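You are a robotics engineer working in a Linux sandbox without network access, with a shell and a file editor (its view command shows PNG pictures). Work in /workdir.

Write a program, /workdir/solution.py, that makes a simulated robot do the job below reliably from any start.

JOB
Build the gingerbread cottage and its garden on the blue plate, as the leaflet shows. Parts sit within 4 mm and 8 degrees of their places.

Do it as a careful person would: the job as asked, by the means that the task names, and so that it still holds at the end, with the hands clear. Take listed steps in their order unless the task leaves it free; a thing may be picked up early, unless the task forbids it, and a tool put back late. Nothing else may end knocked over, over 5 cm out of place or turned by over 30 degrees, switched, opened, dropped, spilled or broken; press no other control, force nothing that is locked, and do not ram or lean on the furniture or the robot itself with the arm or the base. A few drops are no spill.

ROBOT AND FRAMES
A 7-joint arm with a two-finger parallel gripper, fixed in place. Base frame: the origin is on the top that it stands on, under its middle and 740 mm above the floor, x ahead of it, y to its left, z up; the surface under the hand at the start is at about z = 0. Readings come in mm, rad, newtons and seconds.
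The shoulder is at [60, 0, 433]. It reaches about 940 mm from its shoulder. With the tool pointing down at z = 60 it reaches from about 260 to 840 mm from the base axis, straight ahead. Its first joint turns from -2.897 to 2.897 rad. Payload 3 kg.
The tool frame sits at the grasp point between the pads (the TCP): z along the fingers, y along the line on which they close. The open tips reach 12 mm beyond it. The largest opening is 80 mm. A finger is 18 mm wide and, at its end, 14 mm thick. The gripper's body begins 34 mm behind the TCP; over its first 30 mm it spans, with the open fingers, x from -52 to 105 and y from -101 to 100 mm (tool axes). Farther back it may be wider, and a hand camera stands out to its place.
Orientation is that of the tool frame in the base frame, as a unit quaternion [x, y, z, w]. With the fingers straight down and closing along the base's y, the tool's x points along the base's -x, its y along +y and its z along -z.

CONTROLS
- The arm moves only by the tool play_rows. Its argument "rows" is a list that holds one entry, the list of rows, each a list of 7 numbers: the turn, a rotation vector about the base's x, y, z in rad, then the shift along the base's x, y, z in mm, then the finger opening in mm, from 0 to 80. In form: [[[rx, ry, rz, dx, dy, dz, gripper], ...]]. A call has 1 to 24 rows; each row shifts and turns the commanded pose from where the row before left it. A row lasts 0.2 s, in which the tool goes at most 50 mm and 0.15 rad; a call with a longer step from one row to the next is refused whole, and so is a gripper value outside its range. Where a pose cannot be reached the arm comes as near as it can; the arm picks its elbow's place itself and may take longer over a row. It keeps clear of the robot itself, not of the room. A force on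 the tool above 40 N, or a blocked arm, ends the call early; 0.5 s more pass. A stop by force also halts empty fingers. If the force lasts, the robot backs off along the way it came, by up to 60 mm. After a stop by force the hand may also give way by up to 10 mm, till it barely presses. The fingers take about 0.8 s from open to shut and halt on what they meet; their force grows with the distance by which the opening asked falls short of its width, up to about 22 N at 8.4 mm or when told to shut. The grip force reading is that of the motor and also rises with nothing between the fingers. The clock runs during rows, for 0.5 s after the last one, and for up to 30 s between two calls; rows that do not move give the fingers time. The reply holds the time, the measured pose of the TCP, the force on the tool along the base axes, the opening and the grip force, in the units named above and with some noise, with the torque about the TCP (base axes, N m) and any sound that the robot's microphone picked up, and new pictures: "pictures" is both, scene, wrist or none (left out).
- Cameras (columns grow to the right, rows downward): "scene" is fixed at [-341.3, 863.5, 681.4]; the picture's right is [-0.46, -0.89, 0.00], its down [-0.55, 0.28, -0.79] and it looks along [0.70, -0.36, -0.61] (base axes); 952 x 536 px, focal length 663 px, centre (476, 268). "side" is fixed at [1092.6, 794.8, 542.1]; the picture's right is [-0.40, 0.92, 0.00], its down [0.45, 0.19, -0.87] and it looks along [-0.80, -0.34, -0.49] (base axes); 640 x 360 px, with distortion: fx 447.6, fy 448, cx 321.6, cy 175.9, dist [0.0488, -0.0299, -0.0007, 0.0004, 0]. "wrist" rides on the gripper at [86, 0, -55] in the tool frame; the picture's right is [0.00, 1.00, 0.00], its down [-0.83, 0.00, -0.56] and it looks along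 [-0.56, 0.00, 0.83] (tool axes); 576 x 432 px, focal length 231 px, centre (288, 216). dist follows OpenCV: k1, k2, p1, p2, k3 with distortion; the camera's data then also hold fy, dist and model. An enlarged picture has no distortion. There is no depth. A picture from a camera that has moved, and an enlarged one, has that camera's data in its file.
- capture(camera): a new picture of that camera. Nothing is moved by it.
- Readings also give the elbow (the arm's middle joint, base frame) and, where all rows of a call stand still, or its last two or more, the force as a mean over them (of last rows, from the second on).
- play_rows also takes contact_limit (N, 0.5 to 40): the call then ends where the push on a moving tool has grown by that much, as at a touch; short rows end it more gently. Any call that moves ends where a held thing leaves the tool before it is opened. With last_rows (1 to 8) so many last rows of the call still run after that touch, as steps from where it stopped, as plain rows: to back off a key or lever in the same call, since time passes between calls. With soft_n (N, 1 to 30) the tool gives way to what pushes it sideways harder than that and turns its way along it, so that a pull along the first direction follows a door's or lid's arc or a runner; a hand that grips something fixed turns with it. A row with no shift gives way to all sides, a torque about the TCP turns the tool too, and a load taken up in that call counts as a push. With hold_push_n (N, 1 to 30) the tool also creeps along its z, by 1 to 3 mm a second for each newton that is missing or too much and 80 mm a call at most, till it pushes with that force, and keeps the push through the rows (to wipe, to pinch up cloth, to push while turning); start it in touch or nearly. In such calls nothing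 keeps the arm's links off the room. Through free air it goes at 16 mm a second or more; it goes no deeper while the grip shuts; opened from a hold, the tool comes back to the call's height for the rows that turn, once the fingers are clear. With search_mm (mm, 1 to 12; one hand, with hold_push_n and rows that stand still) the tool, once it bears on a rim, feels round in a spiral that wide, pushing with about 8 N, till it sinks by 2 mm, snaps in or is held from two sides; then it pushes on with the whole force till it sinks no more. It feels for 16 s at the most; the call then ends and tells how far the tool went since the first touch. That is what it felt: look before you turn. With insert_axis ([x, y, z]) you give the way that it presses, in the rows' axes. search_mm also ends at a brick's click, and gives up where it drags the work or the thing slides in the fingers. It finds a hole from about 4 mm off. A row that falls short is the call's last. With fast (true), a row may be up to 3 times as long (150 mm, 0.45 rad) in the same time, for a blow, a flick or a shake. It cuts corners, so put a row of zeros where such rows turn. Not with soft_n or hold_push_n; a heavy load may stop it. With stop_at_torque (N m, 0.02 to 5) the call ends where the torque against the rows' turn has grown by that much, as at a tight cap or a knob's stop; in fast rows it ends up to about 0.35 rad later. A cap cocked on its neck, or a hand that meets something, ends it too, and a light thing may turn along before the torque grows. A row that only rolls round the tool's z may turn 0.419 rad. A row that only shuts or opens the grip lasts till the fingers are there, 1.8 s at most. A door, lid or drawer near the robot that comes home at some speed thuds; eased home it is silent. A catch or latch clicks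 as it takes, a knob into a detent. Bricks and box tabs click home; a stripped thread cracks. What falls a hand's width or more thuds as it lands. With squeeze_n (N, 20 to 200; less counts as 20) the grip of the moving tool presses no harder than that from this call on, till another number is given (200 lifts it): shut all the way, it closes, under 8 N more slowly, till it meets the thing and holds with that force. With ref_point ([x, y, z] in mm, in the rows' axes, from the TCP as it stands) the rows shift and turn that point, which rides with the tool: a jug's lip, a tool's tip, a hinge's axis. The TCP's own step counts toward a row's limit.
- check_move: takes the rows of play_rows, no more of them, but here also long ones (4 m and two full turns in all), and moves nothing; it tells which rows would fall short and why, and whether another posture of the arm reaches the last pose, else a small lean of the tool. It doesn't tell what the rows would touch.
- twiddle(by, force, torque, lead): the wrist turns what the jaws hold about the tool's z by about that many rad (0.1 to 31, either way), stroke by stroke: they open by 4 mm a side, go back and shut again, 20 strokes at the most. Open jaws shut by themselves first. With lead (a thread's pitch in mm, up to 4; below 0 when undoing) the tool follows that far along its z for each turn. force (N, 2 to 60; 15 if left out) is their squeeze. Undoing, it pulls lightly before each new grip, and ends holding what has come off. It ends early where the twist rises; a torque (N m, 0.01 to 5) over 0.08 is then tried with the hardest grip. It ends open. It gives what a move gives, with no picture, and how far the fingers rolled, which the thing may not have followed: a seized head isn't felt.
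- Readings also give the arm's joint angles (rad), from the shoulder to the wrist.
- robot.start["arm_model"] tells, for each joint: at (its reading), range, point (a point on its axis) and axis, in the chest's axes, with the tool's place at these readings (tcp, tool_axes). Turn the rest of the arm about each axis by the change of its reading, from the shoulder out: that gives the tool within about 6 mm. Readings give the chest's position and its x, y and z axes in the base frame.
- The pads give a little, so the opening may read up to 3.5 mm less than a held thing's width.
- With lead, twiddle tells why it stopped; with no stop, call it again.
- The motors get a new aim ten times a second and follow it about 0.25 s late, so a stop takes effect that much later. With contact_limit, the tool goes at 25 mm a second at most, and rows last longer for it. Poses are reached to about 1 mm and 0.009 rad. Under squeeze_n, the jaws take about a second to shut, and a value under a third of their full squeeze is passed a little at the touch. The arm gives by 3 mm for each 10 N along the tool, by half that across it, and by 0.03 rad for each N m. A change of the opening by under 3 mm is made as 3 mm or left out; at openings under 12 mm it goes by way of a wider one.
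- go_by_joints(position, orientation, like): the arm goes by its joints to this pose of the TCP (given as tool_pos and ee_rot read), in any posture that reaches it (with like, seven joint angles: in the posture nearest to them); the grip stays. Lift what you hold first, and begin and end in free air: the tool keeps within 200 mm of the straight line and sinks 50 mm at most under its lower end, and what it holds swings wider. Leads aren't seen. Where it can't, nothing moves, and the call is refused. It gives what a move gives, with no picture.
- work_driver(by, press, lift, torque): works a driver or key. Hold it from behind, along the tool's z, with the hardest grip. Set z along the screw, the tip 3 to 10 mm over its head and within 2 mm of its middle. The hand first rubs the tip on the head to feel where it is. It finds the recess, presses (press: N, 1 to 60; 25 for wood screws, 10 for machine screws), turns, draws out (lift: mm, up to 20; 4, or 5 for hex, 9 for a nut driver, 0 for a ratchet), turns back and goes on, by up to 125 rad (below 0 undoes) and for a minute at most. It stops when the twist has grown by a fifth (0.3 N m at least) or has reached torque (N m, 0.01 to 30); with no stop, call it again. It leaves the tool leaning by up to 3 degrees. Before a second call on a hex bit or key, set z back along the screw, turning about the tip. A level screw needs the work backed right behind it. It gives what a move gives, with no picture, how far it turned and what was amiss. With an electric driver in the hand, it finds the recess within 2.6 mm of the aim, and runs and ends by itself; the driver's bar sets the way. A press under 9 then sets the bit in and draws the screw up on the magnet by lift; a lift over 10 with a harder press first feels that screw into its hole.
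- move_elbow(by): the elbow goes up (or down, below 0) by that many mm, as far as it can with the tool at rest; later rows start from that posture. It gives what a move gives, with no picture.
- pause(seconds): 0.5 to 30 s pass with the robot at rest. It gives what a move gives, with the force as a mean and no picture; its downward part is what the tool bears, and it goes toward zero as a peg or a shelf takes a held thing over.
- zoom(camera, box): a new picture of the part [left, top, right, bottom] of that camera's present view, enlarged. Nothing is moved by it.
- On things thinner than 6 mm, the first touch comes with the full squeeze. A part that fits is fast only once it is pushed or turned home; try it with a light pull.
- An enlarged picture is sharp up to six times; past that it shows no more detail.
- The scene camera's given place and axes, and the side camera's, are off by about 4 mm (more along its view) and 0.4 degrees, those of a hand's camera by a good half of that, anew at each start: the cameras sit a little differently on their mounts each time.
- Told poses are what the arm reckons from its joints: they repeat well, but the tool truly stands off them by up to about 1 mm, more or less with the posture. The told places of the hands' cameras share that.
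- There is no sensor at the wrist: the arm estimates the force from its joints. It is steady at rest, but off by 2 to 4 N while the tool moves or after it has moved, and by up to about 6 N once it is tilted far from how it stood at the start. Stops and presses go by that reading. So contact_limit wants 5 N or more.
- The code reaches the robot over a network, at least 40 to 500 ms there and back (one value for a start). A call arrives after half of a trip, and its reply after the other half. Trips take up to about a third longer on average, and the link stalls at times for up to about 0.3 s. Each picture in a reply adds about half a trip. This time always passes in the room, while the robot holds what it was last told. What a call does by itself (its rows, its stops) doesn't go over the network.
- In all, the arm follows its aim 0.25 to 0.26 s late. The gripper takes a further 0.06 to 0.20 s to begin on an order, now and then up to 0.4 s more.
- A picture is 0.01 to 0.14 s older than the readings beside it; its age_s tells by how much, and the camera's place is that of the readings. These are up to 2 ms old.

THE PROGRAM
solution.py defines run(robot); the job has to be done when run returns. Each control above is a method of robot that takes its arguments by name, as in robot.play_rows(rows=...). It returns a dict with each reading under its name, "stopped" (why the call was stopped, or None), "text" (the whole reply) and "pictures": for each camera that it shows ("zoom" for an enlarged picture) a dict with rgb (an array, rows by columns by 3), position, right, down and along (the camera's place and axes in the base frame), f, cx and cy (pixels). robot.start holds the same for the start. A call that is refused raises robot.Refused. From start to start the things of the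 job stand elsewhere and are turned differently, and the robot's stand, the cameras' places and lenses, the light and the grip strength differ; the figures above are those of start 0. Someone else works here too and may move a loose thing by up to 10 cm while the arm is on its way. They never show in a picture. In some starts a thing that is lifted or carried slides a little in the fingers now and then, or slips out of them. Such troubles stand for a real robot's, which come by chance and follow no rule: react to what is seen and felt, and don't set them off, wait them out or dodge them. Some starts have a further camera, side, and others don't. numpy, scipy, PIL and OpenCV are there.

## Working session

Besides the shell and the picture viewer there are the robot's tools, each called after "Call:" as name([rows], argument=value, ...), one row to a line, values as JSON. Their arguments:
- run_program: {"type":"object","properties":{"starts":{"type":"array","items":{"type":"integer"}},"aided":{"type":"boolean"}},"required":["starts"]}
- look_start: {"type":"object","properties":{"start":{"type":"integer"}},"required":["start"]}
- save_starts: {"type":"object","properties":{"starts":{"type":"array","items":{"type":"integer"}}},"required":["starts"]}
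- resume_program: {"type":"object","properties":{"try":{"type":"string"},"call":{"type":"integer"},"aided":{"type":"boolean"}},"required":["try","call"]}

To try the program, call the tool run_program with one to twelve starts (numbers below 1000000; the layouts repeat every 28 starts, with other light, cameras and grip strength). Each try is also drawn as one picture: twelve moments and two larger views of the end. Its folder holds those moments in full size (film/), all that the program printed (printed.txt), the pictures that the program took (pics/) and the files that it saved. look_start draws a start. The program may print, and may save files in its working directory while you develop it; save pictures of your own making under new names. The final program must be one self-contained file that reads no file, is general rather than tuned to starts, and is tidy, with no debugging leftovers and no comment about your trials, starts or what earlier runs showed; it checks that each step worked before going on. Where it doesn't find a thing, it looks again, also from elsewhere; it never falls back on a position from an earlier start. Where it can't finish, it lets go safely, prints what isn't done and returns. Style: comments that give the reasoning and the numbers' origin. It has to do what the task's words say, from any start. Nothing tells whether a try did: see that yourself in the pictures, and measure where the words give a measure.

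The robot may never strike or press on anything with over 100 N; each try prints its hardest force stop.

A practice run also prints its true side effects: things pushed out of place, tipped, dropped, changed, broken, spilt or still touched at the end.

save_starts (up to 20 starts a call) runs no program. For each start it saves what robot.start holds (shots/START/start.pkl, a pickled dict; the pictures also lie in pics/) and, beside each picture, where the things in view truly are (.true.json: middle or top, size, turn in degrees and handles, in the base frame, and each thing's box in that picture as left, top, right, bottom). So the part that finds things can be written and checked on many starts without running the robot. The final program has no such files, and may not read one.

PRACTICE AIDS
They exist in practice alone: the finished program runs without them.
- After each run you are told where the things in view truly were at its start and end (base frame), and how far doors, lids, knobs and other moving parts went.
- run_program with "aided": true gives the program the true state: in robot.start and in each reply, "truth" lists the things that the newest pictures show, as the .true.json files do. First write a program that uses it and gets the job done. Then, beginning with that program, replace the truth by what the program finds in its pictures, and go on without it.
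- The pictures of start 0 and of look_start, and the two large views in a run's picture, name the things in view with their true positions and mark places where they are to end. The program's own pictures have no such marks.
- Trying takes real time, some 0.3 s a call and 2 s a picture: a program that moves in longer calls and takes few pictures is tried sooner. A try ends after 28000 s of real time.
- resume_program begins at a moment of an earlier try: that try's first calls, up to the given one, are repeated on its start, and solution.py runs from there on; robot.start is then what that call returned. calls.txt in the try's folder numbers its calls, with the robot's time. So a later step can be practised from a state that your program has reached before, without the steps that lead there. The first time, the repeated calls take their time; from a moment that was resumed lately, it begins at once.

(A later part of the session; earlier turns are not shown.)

```bash
cd /workdir; cat src/p2*.py src/p3*.py
```

```text
# ---------------------------------------------------------------------------------------------
# Measuring: uncertain poses are adjusted till the models' edges lie on the pictures' edges.

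import os
SE,SW=float(os.environ.get('SE',.3)),float(os.environ.get('SW',.3))
class Pose:
    """An uncertain pose: a guess and its spread along and about its own axes (0 = fixed)."""

    def __init__(self, guess, spread=(0,) * 6):
        self.value, self.guess = guess.copy(), guess.copy()
        self.spread = np.array(spread, float)

    def loosen(self, *spread):
        """Takes the present value as the guess for the next measurement."""
        self.guess, self.spread = self.value.copy(), np.array(spread, float)
        return self


def product(chain):
    pose = np.eye(4)
    for link in chain:
        pose = pose @ link.value
    return pose


class Body:
    """A shape at the end of a chain of poses that begins at the robot's base."""

    def __init__(self, shape, *chain):
        self.shape, self.chain = shape, list(chain)

    @property
    def pose(self):
        return product(self.chain)

    def hides(self, points, eye, margin=-0.1):
        back = inv(self.pose)
        return self.shape.hides(apply(back, points), apply(back, eye), margin)


class Part(Body):
    def __init__(self, kind, *chain):
        super().__init__(SHAPES[kind], *chain)
        self.kind = kind


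class View:
    """A picture, its camera's chain of poses, and the hand as it stood at that moment."""

    def __init__(self, picture, camera, tool, opening, limbs=()):
        self.rgb = cv2.GaussianBlur(picture["rgb"].astype(np.float32), (0, 0), 0.8)
        self.f, self.centre = picture["f"], np.array([picture["cx"], picture["cy"]])
        self.size = np.array(self.rgb.shape[1::-1])
        self.slack = Pose(np.eye(4))  # lets this one picture shift against the others
        self.camera, self.tool = [*camera, self.slack], tool
        self.fingers = [Body(FINGER, tool, Pose(turn("z", a) @ shift(0, opening / 2, 0)))
                        for a in (0, 180)]
        self.hand = self.fingers + [Body(HAND, tool), *limbs] * (tool not in camera)

    @property
    def eye(self):
        return product(self.camera)[:3, 3]

    def project(self, points):
        local = apply(inv(product(self.camera)), points)
        depth = np.maximum(local[..., 2], 1)
        return local[..., :2] / depth[..., None] * self.f + self.centre, depth

    def shows(self, points, blockers):
        """Which points are in the picture and behind neither the hand nor a blocker."""
        pixels, depth = self.project(points)
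        shown = (depth > 20) & (pixels > 4).all(1) & (pixels < self.size - 4).all(1)
        for body, margin in [(b, -0.1) for b in blockers] + [(b, 0.0) for b in self.hand]:
            shown[shown] = ~body.hides(points[shown], self.eye, margin)
        return shown

    def sample(self, pixels, image=None):
        """The image at an array of pixel places with two leading axes."""
        pixels = (pixels - 0.5).astype(np.float32)
        return cv2.remap(self.rgb if image is None else image, pixels[..., 0], pixels[..., 1],
                         cv2.INTER_LINEAR, borderMode=cv2.BORDER_REPLICATE)


class Outline:
    """The edges of one body that one view shows, with the picture's contrast across them."""

    STEP = 0.5  # px between the contrast's samples

    def __init__(self, view, body, blockers):
        shape, pose = body.shape, body.pose
        eye = apply(inv(pose), view.eye)
        trust = shape.lines(eye)
        chosen = np.flatnonzero(trust)
        chosen = chosen[view.shows(apply(pose, shape.edge[chosen]), {body, *blockers})]
        self.view, self.body, self.chosen, self.trust = view, body, chosen, trust[chosen]
        self.local = shape.bevelled(eye)[chosen]

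    def look(self, reach):
        """Samples the contrast up to reach mm to either side of where the edges now fall."""
        view, pose = self.view, self.body.pose
        self.points = apply(pose, self.local)
        pixels, depth = view.project(self.points)
        ahead = self.points + 0.1 * self.body.shape.tangent[self.chosen] @ pose[:3, :3].T
        along = unit(view.project(ahead)[0] - pixels)
        across = along[:, ::-1] * (-1, 1)
        self.scale = view.f / np.median(depth)
        self.reach = max(reach * self.scale, 2.0)
        count = int(self.reach / self.STEP) + 2
        offsets = np.arange(-count - 2, count + 3) * self.STEP
        line = pixels[:, None] + offsets[:, None] * across[:, None]
        strip = sum(view.sample(line + k * along[:, None]) for k in (-2, 0, 2)) / 3
        # Dividing by the brightness's root lets edges in the shade count like lit ones.
        self.contrast = (norm(strip[:, 4:] - strip[:, :-4], axis=2)
                         / np.sqrt(strip[:, 2:-2].max(2) / 128 + 0.15))
        self.offsets = offsets[2:-2]
        sideways = (across * (pixels - view.centre)).sum(1) / view.f
        self.gradient = (np.c_[across, -sideways] * (view.f / depth)[:, None]
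                         @ product(view.camera)[:3, :3].T)

    def slopes(self, link):
        """How many px each edge point moves across its edge for each of the link's six axes."""
        total = np.zeros((len(self.points), 6))
        for chain, sign in ((self.body.chain, 1), (self.view.camera, -1)):
            if link in chain:
                pose = product(chain[:chain.index(link) + 1])
                gradient = self.gradient @ pose[:3, :3]
                lever = np.cross(apply(inv(pose), self.points), gradient) * np.pi / 180
                total += sign * np.c_[gradient, lever]
        return total

    def swell(self):
        """How many px each edge point moves across its edge if the body grows by 1 mm."""
        shape = self.body.shape
        outward = unit(shape.face_a + shape.face_b)[self.chosen] @ self.body.pose[:3, :3].T
        return (self.gradient * outward).sum(1)

    def peaks(self):
        """The offset in px of the likeliest edge near each point, and its contrast."""
        left, middle, right = self.contrast[:, :-2], self.contrast[:, 1:-1], self.contrast[:, 2:]
        offsets = self.offsets[1:-1]
        merit = (np.minimum(middle, 50) * (middle >= left) * (middle > right)
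                 * np.exp(-(offsets / self.reach) ** 2))
        best = (np.arange(len(merit)), merit.argmax(1))
        bend = np.minimum(left[best] - 2 * middle[best] + right[best], -1e-6)
        fine = np.clip((left[best] - right[best]) / (2 * bend), -1, 1) * self.STEP
        return offsets[best[1]] + fine, middle[best] * (merit[best] > 0)


def outlines(sights, blockers):
    found = [Outline(view, body, blockers) for view, body in sights]
    return [outline for outline in found if len(outline.chosen) >= 5]


def hunt(sights, link, reach, blockers=()):
    """Moves one link to where most edges match, out of many trials within twice its spread."""
    lines = outlines(sights, blockers)
    if not lines:
        return
    random = np.random.default_rng(0)
    for line in lines:
        line.look(reach)
    slopes = [line.slopes(link) for line in lines]
    seeds = np.zeros((1, 6))
    for size in (2.0, 0.5, 0.15):
        trials = np.vstack([seeds, seeds[random.integers(len(seeds), size=2500)]
                            + random.uniform(-size, size, (2500, 6)) * link.spread])
        score = np.zeros(len(trials))
        for line, slope in zip(lines, slopes):
            some = slice(None, None, len(slope) // 250 + 1)
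            merit = (line.contrast / (line.contrast + 20))[some].astype(np.float32)
            blur = max(1.0, size * reach * line.scale / line.STEP / 30)
            merit = cv2.GaussianBlur(merit, (2 * int(3 * blur) + 1, 1), blur)
            merit = (merit - merit.mean(1, keepdims=True)) * line.trust[some, None]
            column = np.rint((trials @ slope[some].T - line.offsets[0]) / line.STEP).astype(int)
            column = np.clip(column, 0, len(line.offsets) - 1)
            score += merit[np.arange(len(merit)), column].sum(1) * some.step
        seeds = trials[np.argsort(-score)[:12]]
    link.value = link.value @ untwist(seeds[0])


def adjust(sights, links, reaches=(2.5, 2, 1.5, 1.2, 1, 1), blockers=()):
    """Least squares over the links, with edges sought within each reach (mm) in turn.

    Sights are (view, body) pairs. Returns the share of the edges that were found in place,
    and leaves each link's remaining uncertainty in its attribute doubt.
    """
    spread = np.concatenate([link.spread for link in links])
    free = spread > 0
    lines, stiffness = [], np.diag(spread[free] ** -2)
    for number, reach in enumerate(reaches):
        if number % 3 == 0:
            lines = outlines(sights, blockers)
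        drift = np.concatenate([twist(inv(link.guess) @ link.value) for link in links])
        stiffness = np.diag(spread[free] ** -2)
        pull = -stiffness @ drift[free]
        for line in lines:
            line.look(reach)
            offset, contrast = line.peaks()
            # A point is good to 0.2 mm and 0.7 px, and all the points of an edge share an error
            # of 0.3 mm. So a long edge does not outweigh a short one.
            weight = (line.trust * np.clip((contrast - 6) / 20, 0, 1)
                      / (1 + (offset / (0.4 * line.reach)) ** 2) ** 2
                      / (0.5 + (0.2 * line.scale) ** 2))
            edge = line.body.shape.line[line.chosen]
            weight /= 1 + np.bincount(edge, weight)[edge] * (SE * line.scale) ** 2
            slopes = np.hstack([line.slopes(link) for link in links])[:, free]
            # Shading makes a thing look 0.3 mm stouter or leaner all round. That is solved for
            # and left out, or it would be taken for a change of distance.
            swell = line.swell()
            shared = slopes.T @ (weight * swell)
            share = shared / (weight @ swell ** 2 + SW ** -2)
            stiffness += slopes.T @ (slopes * weight[:, None]) - np.outer(share, shared)
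            pull += slopes.T @ (weight * offset) - share * (weight @ (swell * offset))
        step = np.zeros(len(spread))
        step[free] = np.linalg.solve(stiffness, pull)
        for link, six in zip(links, step.reshape(-1, 6)):
            link.value = link.value @ untwist(six)
    doubt = np.zeros(len(spread))
    doubt[free] = np.sqrt(np.diag(inv(stiffness)))
    for link, six in zip(links, doubt.reshape(-1, 6)):
        link.doubt = six
    return support(lines)


def tally(lines):
    """For all the edge points: a weight, and from 0 to 1 how closely a clear edge lies there.

    Long edges match however far a part has slid along them, so the short ones count more.
    """
    weights, hits = [np.zeros(0)], [np.zeros(0)]
    for line in lines:
        line.look(1.5)
        offset, contrast = line.peaks()
        direction, trust = line.body.shape.direction[line.chosen], np.sqrt(line.trust)
        weights.append(trust / np.sqrt(np.bincount(direction, trust)[direction] + 2))
        hits.append(np.exp(-offset ** 2 / (1 + (0.45 * line.scale) ** 2)) * np.clip(contrast / 8 - 0.5, 0, 1))
    return np.concatenate(weights), np.concatenate(hits)


def support(lines):
    """The share of the edges that are found in place, or nan if too few of them show."""
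    weights, hits = tally(lines)
    return weights @ (hits > 0.2) / weights.sum() if weights.sum() > 4 else np.nan


# ---------------------------------------------------------------------------------------------
# The arm and its cameras.

DOWN = frame(np.diag([-1.0, 1.0, -1.0]))  # fingers down, closing along the base's y
# The wrist camera in the tool frame as built; how it sits today is calibrated at the start.
MOUNT = frame(turn("y", -34.19)[:3, :3] @ turn("z", 90)[:3, :3], (85.7, 0, -55.4))
# From the arm's model: the wrist joint lies 207 behind the TCP and 88 beside the tool's axis,
# and can be 200 to 719 from the shoulder. The last joint turns 164 degrees off its middle.
WRIST_BACK, WRIST_ASIDE, FULL_FOLD, FULL_STRETCH, FULL_ROLL = 207, 88, 200, 719, 164
UPPER_ARM, FOREARM = 327, 393


def yaw_and_lean(pose):
    """Splits the tool's orientation into a yaw and, in the yawed axes, a lean off the vertical."""
    axis = np.cross((0, 0, -1), pose[:3, 2])
    lean = unit(axis) * np.degrees(np.arccos(np.clip(-pose[2, 2], -1, 1)))
    yaw = heading(Rotation.from_rotvec(-lean, degrees=True).apply(pose[:3, 1])) - 90
    return yaw, apply(turn("z", -yaw), lean)


def sweep(start, end, parts, laps=0):
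    """Poses at these parts of a straight line. An upright load stays upright on the way."""
    (yaw_a, lean_a), (yaw_b, lean_b) = yaw_and_lean(start), yaw_and_lean(end)
    spin = wrap(yaw_b - yaw_a) + 360 * laps
    return [shift(*(start[:3, 3] + (end[:3, 3] - start[:3, 3]) * part))
            @ turn("z", yaw_a + spin * part)
            @ untwist(np.r_[0, 0, 0, lean_a + (lean_b - lean_a) * part]) @ DOWN for part in parts]


def row(start, end, opening):
    spin = Rotation.from_matrix(end[:3, :3] @ start[:3, :3].T).as_rotvec()
    return [float(v) for v in (*spin, *(end[:3, 3] - start[:3, 3]), opening)]


def camera_pose(picture):
    axes = np.array([picture["right"], picture["down"], picture["along"]]).T
    return frame(Rotation.from_matrix(axes).as_matrix(), picture["position"])


def viewpoint(target, yaw, height, slant=0.3, lean=0):
    """The tool pose that has the camera this high over target, set back by slant times that."""
    pose = turn("z", yaw) @ DOWN @ turn("y", lean)
    camera = target + height * (np.array([0, 0, 1]) + slant * apply(turn("z", yaw), (-1, 0, 0)))
    pose[:3, 3] = camera - pose[:3, :3] @ MOUNT[:3, 3]
    return pose


def pointing(start, end):
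    """A pose at start with its z toward end."""
    return frame(Rotation.align_vectors([end - start], [(0, 0, 1)])[0].as_matrix(), start)


class Arm:
    def __init__(self, robot):
        self.robot = robot
        self.note(robot.start)
        self.opening = 80.0
        self.aim = None  # the commanded pose, while the arm stands well short of it
        self.lenses = robot.start["pictures"]
        self.shoulder = np.add(robot.start["chest position"], robot.start["arm_model"]["point"][1])
        # Spreads are the task's figures for how far the cameras sit off their told places.
        self.mount = Pose(MOUNT, (2, 2, 3, 0.3, 0.3, 0.3))
        self.scene = Pose(camera_pose(self.lenses["scene"]), (4, 4, 8, 0.4, 0.4, 0.4))
        # The wrist camera's told place has a constant offset in the base frame.
        told = camera_pose(self.lenses["wrist"]) @ inv(MOUNT)
        self.told_offset = told[:3, 3] - self.pose[:3, 3]

    def note(self, reply):
        self.pose = frame(Rotation.from_quat(reply["ee_rot"]).as_matrix(), reply["tool_pos"])
        self.width, self.force = reply["width"], reply["grasp_force"]
        self.elbow, self.stopped = np.array(reply["elbow"]), reply["stopped"]

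    def bearing(self, point):
        return heading(point - self.shoulder)

    def posture(self, pose):
        """The wrist's distance from the shoulder and the last joint's angle off its middle."""
        x, z = pose[:3, 0], pose[:3, 2]
        line = pose[:3, 3] - WRIST_BACK * z - self.shoulder
        aside = line - (line @ z) * z
        roll = np.degrees(np.arctan2(np.cross(aside, x) @ z, -aside @ x))
        return np.hypot(line @ z, norm(aside) - WRIST_ASIDE), wrap(roll - 45)

    def joints(self, pose):
        """The places of the elbow, when it is up, and of the wrist."""
        z = pose[:3, 2]
        line = pose[:3, 3] - WRIST_BACK * z - self.shoulder
        line -= WRIST_ASIDE * unit(line - (line @ z) * z)
        along = (line @ line + UPPER_ARM ** 2 - FOREARM ** 2) / (2 * norm(line))
        up = unit(np.cross(np.cross(line, (0, 0, 1)), line))
        elbow = along * unit(line) + np.sqrt(max(UPPER_ARM ** 2 - along ** 2, 0)) * up
        return self.shoulder + elbow, self.shoulder + line

    def limbs(self):
        """The arm as it stands, which may be in the scene camera's way."""
        wrist, flange = self.joints(self.pose)[1], apply(self.pose, (0, 0, -WRIST_BACK))
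        return [Body(LIMB, Pose(pointing(self.shoulder, self.elbow))),
                Body(LIMB, Pose(pointing(self.elbow, wrist))),
                Body(WRIST, Pose(pointing((wrist + flange) / 2, flange)))]

    def raise_elbow(self):
        """The elbow can drift low, where the forearm nears the table and the joints' ends."""
        sag = self.joints(self.pose)[0][2] - self.elbow[2]
        if sag > 50:
            self.note(self.robot.move_elbow(by=float(sag - 20)))

    def path(self, start, end, speed, pace=0.13):
        """Poses up to speed mm and pace rad apart, turning the way that the last joint allows."""
        fine = np.linspace(0, 1, 17)
        rolls = np.array([self.posture(pose)[1] for pose in sweep(start, end, fine)])
        laps = 0
        if norm(twist(inv(start) @ end)[3:]) > 45:
            laps = round((rolls[-1] - rolls[0] - wrap(np.diff(rolls)).sum()) / 360)
        poses = sweep(start, end, fine, laps)
        angle = 16 * max(norm(row(a, b, 0)[:3]) for a, b in zip(poses, poses[1:]))
        count = int(max(norm(end[:3, 3] - start[:3, 3]) / speed, angle / pace)) + 1
        steps = np.arange(1.0, count + 1)
        if count > 1 and 10 < speed <= 50:  # ease in and out
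            steps = np.r_[1 / 3, steps[:-1], count - 1 / 3, count]
        return sweep(start, end, steps / count, laps)

    def rows(self, waypoints, speed, pace=0.13):
        poses = [self.pose if self.aim is None else self.aim]
        for end in waypoints:
            poses += self.path(poses[-1], end, speed, pace)
        return [row(a, b, self.opening) for a, b in zip(poses, poses[1:])]

    def play(self, rows, **options):
        """Returns why the rows were stopped, or None."""
        self.note(self.robot.play_rows(rows=[rows], **options))
        return self.stopped

    def reaches(self, *waypoints):
        """Asks the robot whether it could go through the waypoints."""
        rows = self.rows(waypoints, 400, 1.0)[:24]
        try:
            return "would fall short" not in self.robot.check_move(rows=[rows])["text"]
        except self.robot.Refused:  # the way is too long or turns too much
            return False

    def away(self, pose):
        """The way to a pose, with mm and degrees counted alike."""
        return norm(twist(inv(pose) @ self.pose))

    def move(self, *waypoints, speed=45, **options):
        """Goes through the poses at up to speed mm a row. Returns why it stopped, or None."""
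        rows, self.aim = self.rows(waypoints, speed), None
        for first in range(0, len(rows), 24):
            if self.play(rows[first:first + 24], **options):
                return self.stopped
        if self.away(waypoints[-1]) > 3:  # it may only be late
            self.play([[0.0] * 6 + [self.opening]] * 5)
        if self.away(waypoints[-1]) > 3 and not self.stopped:
            self.aim = waypoints[-1]
        return self.stopped

    def grip(self, opening, squeeze=200):
        self.opening = float(min(opening, 80))
        self.play([[0.0] * 6 + [self.opening]] * 2, squeeze_n=squeeze)

    def pinch(self, width):
        """Closes on a fragile thing with 1 to 4 N, well under the 7 N that dent soft food.

        The force is about 2.6 N for each mm that the jaws aim under the width, but they land
        only to about 0.6 mm. A change of just under 3 mm is made as exactly 3 mm, though. So
        they first land beside the thing, and take that step if it ends 0.4 to 1.4 mm inside it.
        That step is not to be had under 12 mm, where they simply try till the force is right.
        """
        for attempt in range(40):
            aim = width - 0.3 * (attempt // 12)
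            self.grip(aim + 6 + attempt * 0.7 % 2)
            if aim > 11:
                self.grip(aim + 2.2 + 0.25 * (attempt % 3))
                if self.width < aim + 1.6:
                    continue
                self.grip(max(self.width - 2.1, aim - 0.4))
            else:
                self.grip(width - 0.4)
            if self.force >= (1.5 if attempt < 20 else 1.0):
                return

    def look(self, camera, points=None, margin=8):
        """A view that is enlarged on the points as far as they allow, or the whole picture."""
        lens, tool = self.lenses[camera], Pose(self.pose)
        chain = [tool, self.mount] if camera == "wrist" else [self.scene]
        size = np.array(lens["rgb"].shape[1::-1])
        low, high = np.zeros(2), size
        if points is not None:
            pixels, depth = View(lens, chain, tool, self.width).project(points)
            pad = margin * lens["f"] / np.median(depth)
            low, high = np.clip([pixels.min(0) - pad, pixels.max(0) + pad], 0, size)
        half = size / 2 * np.clip(((high - low) / size).max(), 1 / 6, 1)
        middle = np.clip((low + high) / 2, half, size - half)
        corners = [int(v) for v in np.rint(np.r_[middle - half, middle + half])]
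        picture = self.robot.zoom(camera=camera, box=corners)["pictures"]["zoom"]
        if camera == "wrist":
            # The camera's data are finer and fresher than the last reading of the tool's pose.
            self.pose = shift(*-self.told_offset) @ camera_pose(picture) @ inv(MOUNT)
            tool.value = tool.guess = self.pose
        return View(picture, chain, tool, self.width, self.limbs())
```

```bash
cd /workdir; cat src/p4*.py
```

```text
# ---------------------------------------------------------------------------------------------
# Finding: a great many poses are rated by colours and edges, and the best few are measured.

# Hue in degrees, saturation and value, as ranges that hold in light and in shade.
COLOURS = {
    "blue": ((180, 280), (0.05, 0.6), (0.4, 1)),
    "white": ((-180, 180), (0, 0.35), (0.45, 1)),
    "cream": ((-180, 180), (0, 0.4), (0.45, 1)),
    "wood": ((24, 58), (0.2, 0.7), (0.4, 1)),
    "ginger": ((12, 30), (0.62, 1), (0.15, 0.9)),
    "window": ((-180, 180), (0, 1), (0.15, 1)),
    "brown": ((3, 28), (0.45, 1), (0.1, 0.55)),
    "fudge": ((14, 36), (0.25, 0.85), (0.45, 1)),
    "orange": ((16, 55), (0.58, 1), (0.5, 1)),
    "red": ((-12, 12), (0.4, 1), (0.3, 1)),
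    "pink": ((-50, 0), (0.08, 0.7), (0.25, 1)),
    "green": ((65, 150), (0.25, 1), (0.15, 1)),
}
# Turned by this many degrees, a standing thing looks the same.
PERIODS = {"plate": 360, "rack": 180, "gable": 180, "roof panel": 180, "wall": 180, "chimney": 90,
           "ridge": 180, "tree": 180, "door": 180, "cap": 0, "stem": 0, "gumdrop": 0, "post": 0}
BISCUITS = ("gable", "roof panel", "wall", "tree", "door")
EDGE_POINTS, SKIN_POINTS = 32, 12  # with which a pose is rated in each view


def spread_over(alike, count):
    """So many indices, with a larger share for the items that few others are like."""
    weights = np.cumsum(alike.sum(1).clip(1) ** -0.7)
    return np.searchsorted(weights, (np.arange(count) + 0.5) / count * weights[-1])


@functools.lru_cache(maxsize=None)
def aspect(shape, azimuth, elevation):
    """Some edge points, their neighbours along the edges and skin points seen from this side.

    Short edges and small patches get more than their share: they fix a long thing's ends.
    """
    eye = shape.middle + apply(turn("z", azimuth) @ turn("y", -elevation), (600, 0, 0))
    edges = np.flatnonzero(shape.lines(eye) == 1)
    skin = np.flatnonzero((shape.normal * unit(eye - shape.skin)).sum(1) > 0.2)
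    edges, skin = (some[::len(some) // 300 + 1] for some in (edges, skin))
    edges = edges[~shape.hides(shape.edge[edges], eye)]
    skin = skin[~shape.hides(shape.skin[skin], eye)]
    across = unit(np.cross(shape.tangent[edges], eye - shape.middle))
    edges = edges[spread_over(np.abs(across @ across.T) > 0.9, EDGE_POINTS)]
    skin = skin[spread_over(shape.skin_colour[skin] == shape.skin_colour[skin, None], SKIN_POINTS)]
    points = [shape.edge[edges], shape.edge[edges] + shape.tangent[edges], shape.skin[skin]]
    return (np.vstack(points).astype(np.float32),
            [list(COLOURS).index(colour) for colour in shape.skin_colour[skin]])


class Clues:
    """A view's maps of colours, of edges, and of the depth of the things known to be in it."""

    def __init__(self, view):
        self.view, self.back = view, inv(product(view.camera))
        hsv = cv2.cvtColor(view.rgb / 255, cv2.COLOR_RGB2HSV)
        self.likeness = np.ones((len(COLOURS), *hsv.shape[:2]), np.float32)
        for likeness, ranges in zip(self.likeness, COLOURS.values()):
            for channel, ((low, high), fade) in enumerate(zip(ranges, (8, 0.12, 0.1))):
                off = hsv[..., channel] - (low + high) / 2
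                off = np.abs(off if channel else wrap(off)) - (high - low) / 2
                likeness *= np.clip(1 - off / fade, 0, 1)
        # An edge is a vector at twice its angle. Blurred, clutter cancels and lines remain.
        dx, dy = (cv2.Sobel(view.rgb, cv2.CV_32F, *order) / 4 for order in ((1, 0), (0, 1)))
        power = (dx * dx + dy * dy).sum(2) + 1e-3
        contrast = power / (view.rgb.max(2) / 128 + 0.15)
        self.strength = contrast / (contrast + 25 ** 2)
        self.edges = (np.dstack([(dy * dy - dx * dx).sum(2), -2 * (dx * dy).sum(2)])
                      * (self.strength / power)[..., None])
        self.cover = np.full(hsv.shape[:2], np.inf, np.float32)
        for body in view.hand:
            self.block(body)

    def block(self, body):
        for solid in body.shape.solids:
            pixels, depth = self.view.project(apply(body.pose, solid))
            if depth.min() > 1 and (pixels.max(0) > 0).all() and (pixels.min(0) < self.view.size).all():
                mask = np.zeros(self.cover.shape, np.uint8)
                cv2.fillConvexPoly(mask, cv2.convexHull(pixels.astype(np.int32)), 1)
                np.minimum(self.cover, depth.max(), out=self.cover, where=mask > 0)

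    def blurred(self, image, millimetres, depths):
        spread = millimetres * self.view.f / max(np.median(depths), 50)
        return cv2.GaussianBlur(image, (0, 0), np.clip(spread, 0.5, 12))

    def locate(self, local):
        """For points in the camera's frame: their pixels, those as indices, and if they show."""
        depth = np.maximum(local[..., 2], 1)
        pixels = local[..., :2] * (self.view.f / depth)[..., None] + np.float32(self.view.centre)
        column, line = (np.clip(pixels[..., k], 0, self.view.size[k] - 1) for k in (0, 1))
        index = line.astype(np.int32), column.astype(np.int32)
        shown = (column == pixels[..., 0]) & (line == pixels[..., 1]) & (depth < self.cover[index])
        return pixels, index, shown


def agreement(edges, directions):
    """From -1 to 1, how clearly the edges found in a picture run in these directions."""
    dx, dy = directions[..., 0], directions[..., 1]
    return ((edges[..., 0] * (dx * dx - dy * dy) + edges[..., 1] * 2 * dx * dy)
            / (dx * dx + dy * dy + 1e-6))


def orientations(period, step=15):
    """Rotations about this far apart, of which none looks like another."""
    angles = [(azimuth, tilt, spin) for tilt in np.arange(0, 181, step)
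              for azimuth in np.arange(0, 360, step / (np.sin(np.radians(tilt)) + 1e-9))
              for spin in np.arange(0, max(period, 1), step)]
    return Rotation.from_euler("ZYZ", angles, degrees=True).as_matrix()


def search_step(kind):
    return np.clip(SHAPES[kind].radius / 15, 3, 10)


def grid(centre, half_size, step):
    """Places on the level of a pose, over a rectangle about it."""
    points = np.mgrid[-half_size[0]:half_size[0]:step, -half_size[1]:half_size[1]:step, :1]
    return apply(centre, points.reshape(3, -1).T)


def cloud(bodies):
    return np.vstack([apply(body.pose, np.vstack([body.shape.edge, body.shape.skin[::2]]))
                      for body in bodies])


class Relief:
    """A map of the height of the bodies, each widened by a margin, out to 1200 from the base."""

    CELL, CELLS = 4, 600

    def __init__(self, bodies, floor, margin):
        points, size = cloud(bodies), 2 * round(margin / self.CELL) + 1
        heights = np.full((self.CELLS, self.CELLS), floor, np.float32)
        np.maximum.at(heights, self.cells(points), points[:, 2])
        self.heights = cv2.dilate(heights, cv2.getStructuringElement(cv2.MORPH_ELLIPSE, (size, size)))

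    def cells(self, points):
        return tuple((points[:, :2] / self.CELL + self.CELLS / 2).clip(0, self.CELLS - 1).astype(int).T)

    def under(self, points):
        return self.heights[self.cells(points)]


class Survey:
    """Searches a set of views for things among those that are known."""

    def __init__(self, views, floor, known):
        self.views, self.floor, self.known = views, floor, []
        self.clues = [Clues(view) for view in views]
        self.random = np.random.default_rng(0)
        for body in known:
            self.add(body)

    def add(self, body):
        self.known.append(body)
        for clues in self.clues:
            clues.block(body)

    def ground(self, places):
        """The height of the mat, or of the plate where that lies on it."""
        heights = np.full(len(places), self.floor, float)
        for body in self.known:
            if body.shape is PLATE:
                local = apply(inv(body.pose), places)
                heights[(np.abs(local[:, :2]) < PLATE_HALF).all(1)] += PLATE_THICKNESS
        return heights

    def promise(self, shape, cores):
        """Inside a thing there are its colours, with edges nearby. Rates sets of such points."""
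        shares = np.float32([np.mean(shape.skin_colour == colour) for colour in COLOURS])
        thickness = np.ptp(shape.corners[:, :2], axis=0).min()
        total, count = np.zeros(len(cores)), np.full(len(cores), cores.shape[1] / 6)
        for clues in self.clues:
            local = apply(clues.back, cores)
            _, index, shown = clues.locate(local)
            if shown.any():
                depths = local[shown][:, 2]
                colour = clues.blurred(np.tensordot(shares, clues.likeness, 1), 2 + thickness / 6, depths)
                edges = np.minimum(clues.blurred(clues.strength, 2 + shape.radius / 5, depths), 0.15)
                total += (np.sqrt(colour * edges)[index] * shown).sum(1)
                count += shown.sum(1)
        return total / count

    def rate(self, shape, poses, blur):
        """The poses' agreement with the views: in edges within blur mm, and in colours."""
        sums = np.zeros((4, len(poses)))
        for clues in self.clues:
            local = (clues.back @ poses).astype(np.float32)
            middles = local[:, :3, :3] @ np.float32(shape.middle) + local[:, :3, 3]
            near = (np.abs(clues.locate(middles)[0] - clues.view.size / 2) < clues.view.size * 0.6).all(1)
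            if not near.any():
                continue
            turns, places = local[near, :3, :3], local[near, None, :3, 3]
            eye = unit(-(places @ turns)[:, 0] - shape.middle)
            sides = np.degrees([np.arctan2(eye[:, 1], eye[:, 0]), np.arcsin(eye[:, 2].clip(-1, 1))])
            sides, which = np.unique(np.round((1, 1j) @ sides / 12) * 12, return_inverse=True)
            points, colours = map(np.array, zip(*[aspect(shape, s.real, s.imag) for s in sides]))
            pixels, index, shown = clues.locate(points[which] @ turns.transpose(0, 2, 1) + places)
            edge, skin = np.s_[:, :EDGE_POINTS], np.s_[:, -SKIN_POINTS:]
            blurred = clues.blurred(clues.edges, blur, middles[near, 2])
            along = agreement(blurred[index[0][edge], index[1][edge]],
                              pixels[:, EDGE_POINTS:-SKIN_POINTS] - pixels[edge])
            likeness = clues.likeness[colours[which], index[0][skin], index[1][skin]]
            sums[:, near] += [(along * shown[edge]).sum(1), shown[edge].sum(1),
                              (likeness * shown[skin]).sum(1), shown[skin].sum(1)]
        # Half a view's worth of misses is added, so that little evidence rates low.
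        return sums[0] / (sums[1] + EDGE_POINTS / 2), sums[2] / (sums[3] + SKIN_POINTS / 2)

    def refine(self, shape, frames, tail, size, count):
        """Breeds the best few out of trial frames that lie about size (six numbers) apart.

        The shape's pose is a frame times the tail.
        """
        step, size = max(size[:3]), np.array(size)
        marks = tail @ np.c_[shape.middle + np.diag(np.ptp(shape.corners, axis=0) / 2), np.ones(3)].T
        brood = 4 * np.count_nonzero(size) ** 2 + 4
        for keep, part in ((12, 1), (4, 0.6), (2, 0.4), (1, 0.2), (1, 0)):
            edges, colours = np.hstack([self.rate(shape, some @ tail, max(0.6 * step * part, 0.8))
                                        for some in np.array_split(frames, len(frames) // 50000 + 1)])
            frames, best = frames[np.argsort(-edges * colours)[:20000]], []
            traits = np.c_[(frames @ marks).reshape(-1, 12), (frames @ tail)[:, :3, 2] * step]
            while len(frames) and len(best) < keep * count:
                best.append(frames[0])
                apart = np.abs(traits - traits[0]).max(1) > 1.6 * step
                frames, traits = frames[apart], traits[apart]
            changes = self.random.standard_t(2, (len(best) * brood, 6)) * size * part * 0.4
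            changes[::brood] = 0
            frames = np.repeat(best, brood, 0) @ untwist(changes)
        return best

    def standing(self, kind, places, lift, count):
        """Likely poses of things that stand at these places, lift over the ground."""
        shape, period = SHAPES[kind], PERIODS[kind]
        low, high = shape.corners[:, 2].min(), shape.corners[:, 2].max()
        places = np.c_[places[:, :2], self.ground(places) + lift - low]
        cores = places[:, None] + np.outer(low + (high - low) * np.array([0.4, 0.65, 0.9]), (0, 0, 1))
        yaws = np.array([turn("z", yaw)[:3, :3] for yaw in np.arange(0, max(period, 1), 7.5)])
        places = places[np.argsort(-self.promise(shape, cores))[:48000 // len(yaws)]]
        frames = frame(np.tile(yaws, (len(places), 1, 1)), np.repeat(places, len(yaws), 0))
        step = search_step(kind)
        return self.refine(shape, frames, np.eye(4), (step, step, 0, 0, 0, min(period, 7.5)), count)

    def fallen(self, kind, places, count):
        """Likely poses of things that lie or lean anyhow, on the ground or on what is known."""
        shape, step, turns = SHAPES[kind], search_step(kind), orientations(PERIODS[kind])
        tops = Relief(self.known, self.floor, shape.radius).under(places)
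        middles = np.vstack([np.c_[places[:, :2], np.full(len(places), z)][z < tops + shape.radius]
                             for z in np.arange(self.floor + 4, self.floor + TALLEST + 20, step)])
        middles = middles[np.argsort(-self.promise(shape, middles[:, None]))[:1500]]
        # A thing's lowest corner is neither in the floor nor in the air.
        feet = middles[:, 2:] + (turns[:, 2] @ (shape.corners - shape.middle).T).min(1)
        tops = Relief(self.known, self.floor, shape.radius / 2).under(middles)[:, None]
        where, how = np.nonzero((feet > self.floor - step) & (feet < tops + step))
        frames, tail = frame(turns[how[:250000]], middles[where[:250000]]), shift(*-shape.middle)
        size = (step, step, step, 12, 12, min(PERIODS[kind], 12))
        return [best @ tail for best in self.refine(shape, frames, tail, size, count)]

    def fits_in(self, part):
        """Whether the part stays out of the floor and of everything that is known."""
        inside = (part.shape.skin - 2 * part.shape.normal)[::len(part.shape.skin) // 300 + 1]
        return (apply(part.pose, part.shape.corners)[:, 2].min() > self.floor - 3
                and all((body.shape.distances(apply(inv(body.pose) @ part.pose, inside)).min(1)
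                         < 0).mean() < 0.05 for body in self.known))

    def merit(self, part, match):
        """How well a measured part agrees with the views, or 0 where it is mistaken."""
        (edges,), (colours,) = self.rate(part.shape, part.pose[None], 0.8)
        return match * edges * colours if match > 0.5 and edges > 0.22 and colours > 0.4 else 0

    def examine(self, kind, pose, tilt=0):
        """Measures a proposal, which may also tilt by some degrees. Returns merit and part."""
        part = Part(kind, Pose(pose, (3, 3, 0.5 + tilt, tilt, tilt, min(PERIODS[kind], 3))))
        sights = [(view, part) for view in self.views]
        match = adjust(sights, part.chain, (2.5, 2, 1.5, 1.2, 1), self.known)
        return self.merit(part, match), part

    def find(self, kind, count, centre, half_size, anyhow=False):
        """Up to count things of this kind that were not known yet: standing, or anyhow."""
        # A biscuit may stand in a rack or on the mat, so it is first sought half way between.
        lift = RACK_THICKNESS / 2 * (kind in BISCUITS)
        places = grid(centre, half_size, search_step(kind))
        rated = [self.examine(kind, shift(0, 0, z) @ pose)
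                 for pose in self.standing(kind, places, lift, count + 3) for z in {-lift, lift}]
        if anyhow:  # with its greater freedom, such a fit has to be clearly the better one
            fits = [self.examine(kind, pose, 4) for pose in self.fallen(kind, places, count + 5)]
            rated += [(0.9 * merit, part) for merit, part in fits]
        found = []
        for merit, part in sorted(rated, key=lambda pair: -pair[0]):
            if merit > 0 and len(found) < count and self.fits_in(part):
                found.append(part)
                self.add(part)
        if 0 < len(found) < count:  # the others may have been half hidden by these
            found += self.find(kind, count - len(found), centre, half_size, anyhow)
        return found


def sifter(views, part, blockers):
    """A function that rates many poses near the part's present one by its edges and colours."""
    shape, sights = part.shape, []
    for view in views:
        clues, eye = Clues(view), apply(inv(part.pose), view.eye)
        for body in blockers:
            clues.block(body)
        edges = np.flatnonzero(shape.lines(eye))
        edges = edges[~shape.hides(shape.edge[edges], eye)]
        edges = edges[spread_over(shape.direction[edges] == shape.direction[edges, None], 100)]
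        skin = np.flatnonzero((shape.normal * unit(eye - shape.skin)).sum(1) > 0.2)
        skin = skin[::len(skin) // 30 + 1]
        points = [shape.edge[edges], shape.edge[edges] + shape.tangent[edges], shape.skin[skin]]
        colours = [list(COLOURS).index(colour) for colour in shape.skin_colour[skin]]
        blurred = clues.blurred(clues.edges, 0.7 + view.slack.spread[0] / 2, norm(eye))
        sights.append((clues, np.float32(np.vstack(points)), colours, blurred))

    def rate(poses):
        scores = np.zeros(len(poses))
        for clues, points, colours, blurred in sights:
            local = (clues.back @ poses).astype(np.float32)
            pixels, (lines, columns), shown = clues.locate(
                points @ local[:, :3, :3].transpose(0, 2, 1) + local[:, None, :3, 3])
            along = agreement(blurred[lines[:, :100], columns[:, :100]],
                              pixels[:, 100:200] - pixels[:, :100])
            unlike = 1 - clues.likeness[colours, lines[:, 200:], columns[:, 200:]]
            scores += (((np.sqrt(along.clip(0)) - 0.2) * shown[:, :100]).mean(1)
                       - (unlike * shown[:, 200:]).mean(1) / 2)
        return scores

    return rate


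DBG=[]
def measure(views, part, link, reach, blockers):
    """Measures one link of a part's chain. Returns the share of the part's edges that match.

    Unless they match very well, the link's whole reach (six numbers) is searched for a pose
    that is clearly better.
    """
    sights, blockers = [(view, part) for view in views], [b for b in blockers if b is not part]
    links, first = [link] + [view.slack for view in views], link.value
    place = part.chain.index(link)
    head, tail = product(part.chain[:place]) @ first, product(part.chain[place + 1:])

    def fit(guess, start):
        link.guess, link.value = guess, start
        for view in views:
            view.slack.value = view.slack.guess
        match = adjust(sights, links, blockers=blockers)
        weights, hits = tally(outlines(sights, blockers))
        return weights @ (hits - 0.3), match, [(each.guess, each.value) for each in links]

    def take(result):
        for each, (guess, value) in zip(links, result[2]):
            each.guess, each.value = guess, value
        return result[1]

    near = fit(link.guess, first)
    if not near[1] < 0.85:
        return near[1]
    rate, random = sifter(views, part, blockers), np.random.default_rng(0)
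    trials = random.uniform(-1, 1, (10000, 6)) * reach
    for size in (0.06, 0):
        trials = trials[np.argsort(-rate(head @ untwist(trials) @ tail))[:200]]
        trials = np.repeat(trials, 15, 0) + random.normal(0, size, (3000, 6)) * reach
    rivals = []
    while len(trials) and len(rivals) < 4:
        rivals.append(fit(*[first @ untwist(trials[0])] * 2))
        trials = trials[(np.abs(trials - trials[0]) > (3, 3, 3, 5, 5, 5)).any(1)]
    far = max(rivals, key=lambda result: result[0]); DBG[:]=[near[:2],far[:2],twist(inv(near[2][0][1])@far[2][0][1])]
    return take(far if far[0] > 1.25 * max(near[0], 0) + 1.5 and far[1] > 0.6 else near)
```

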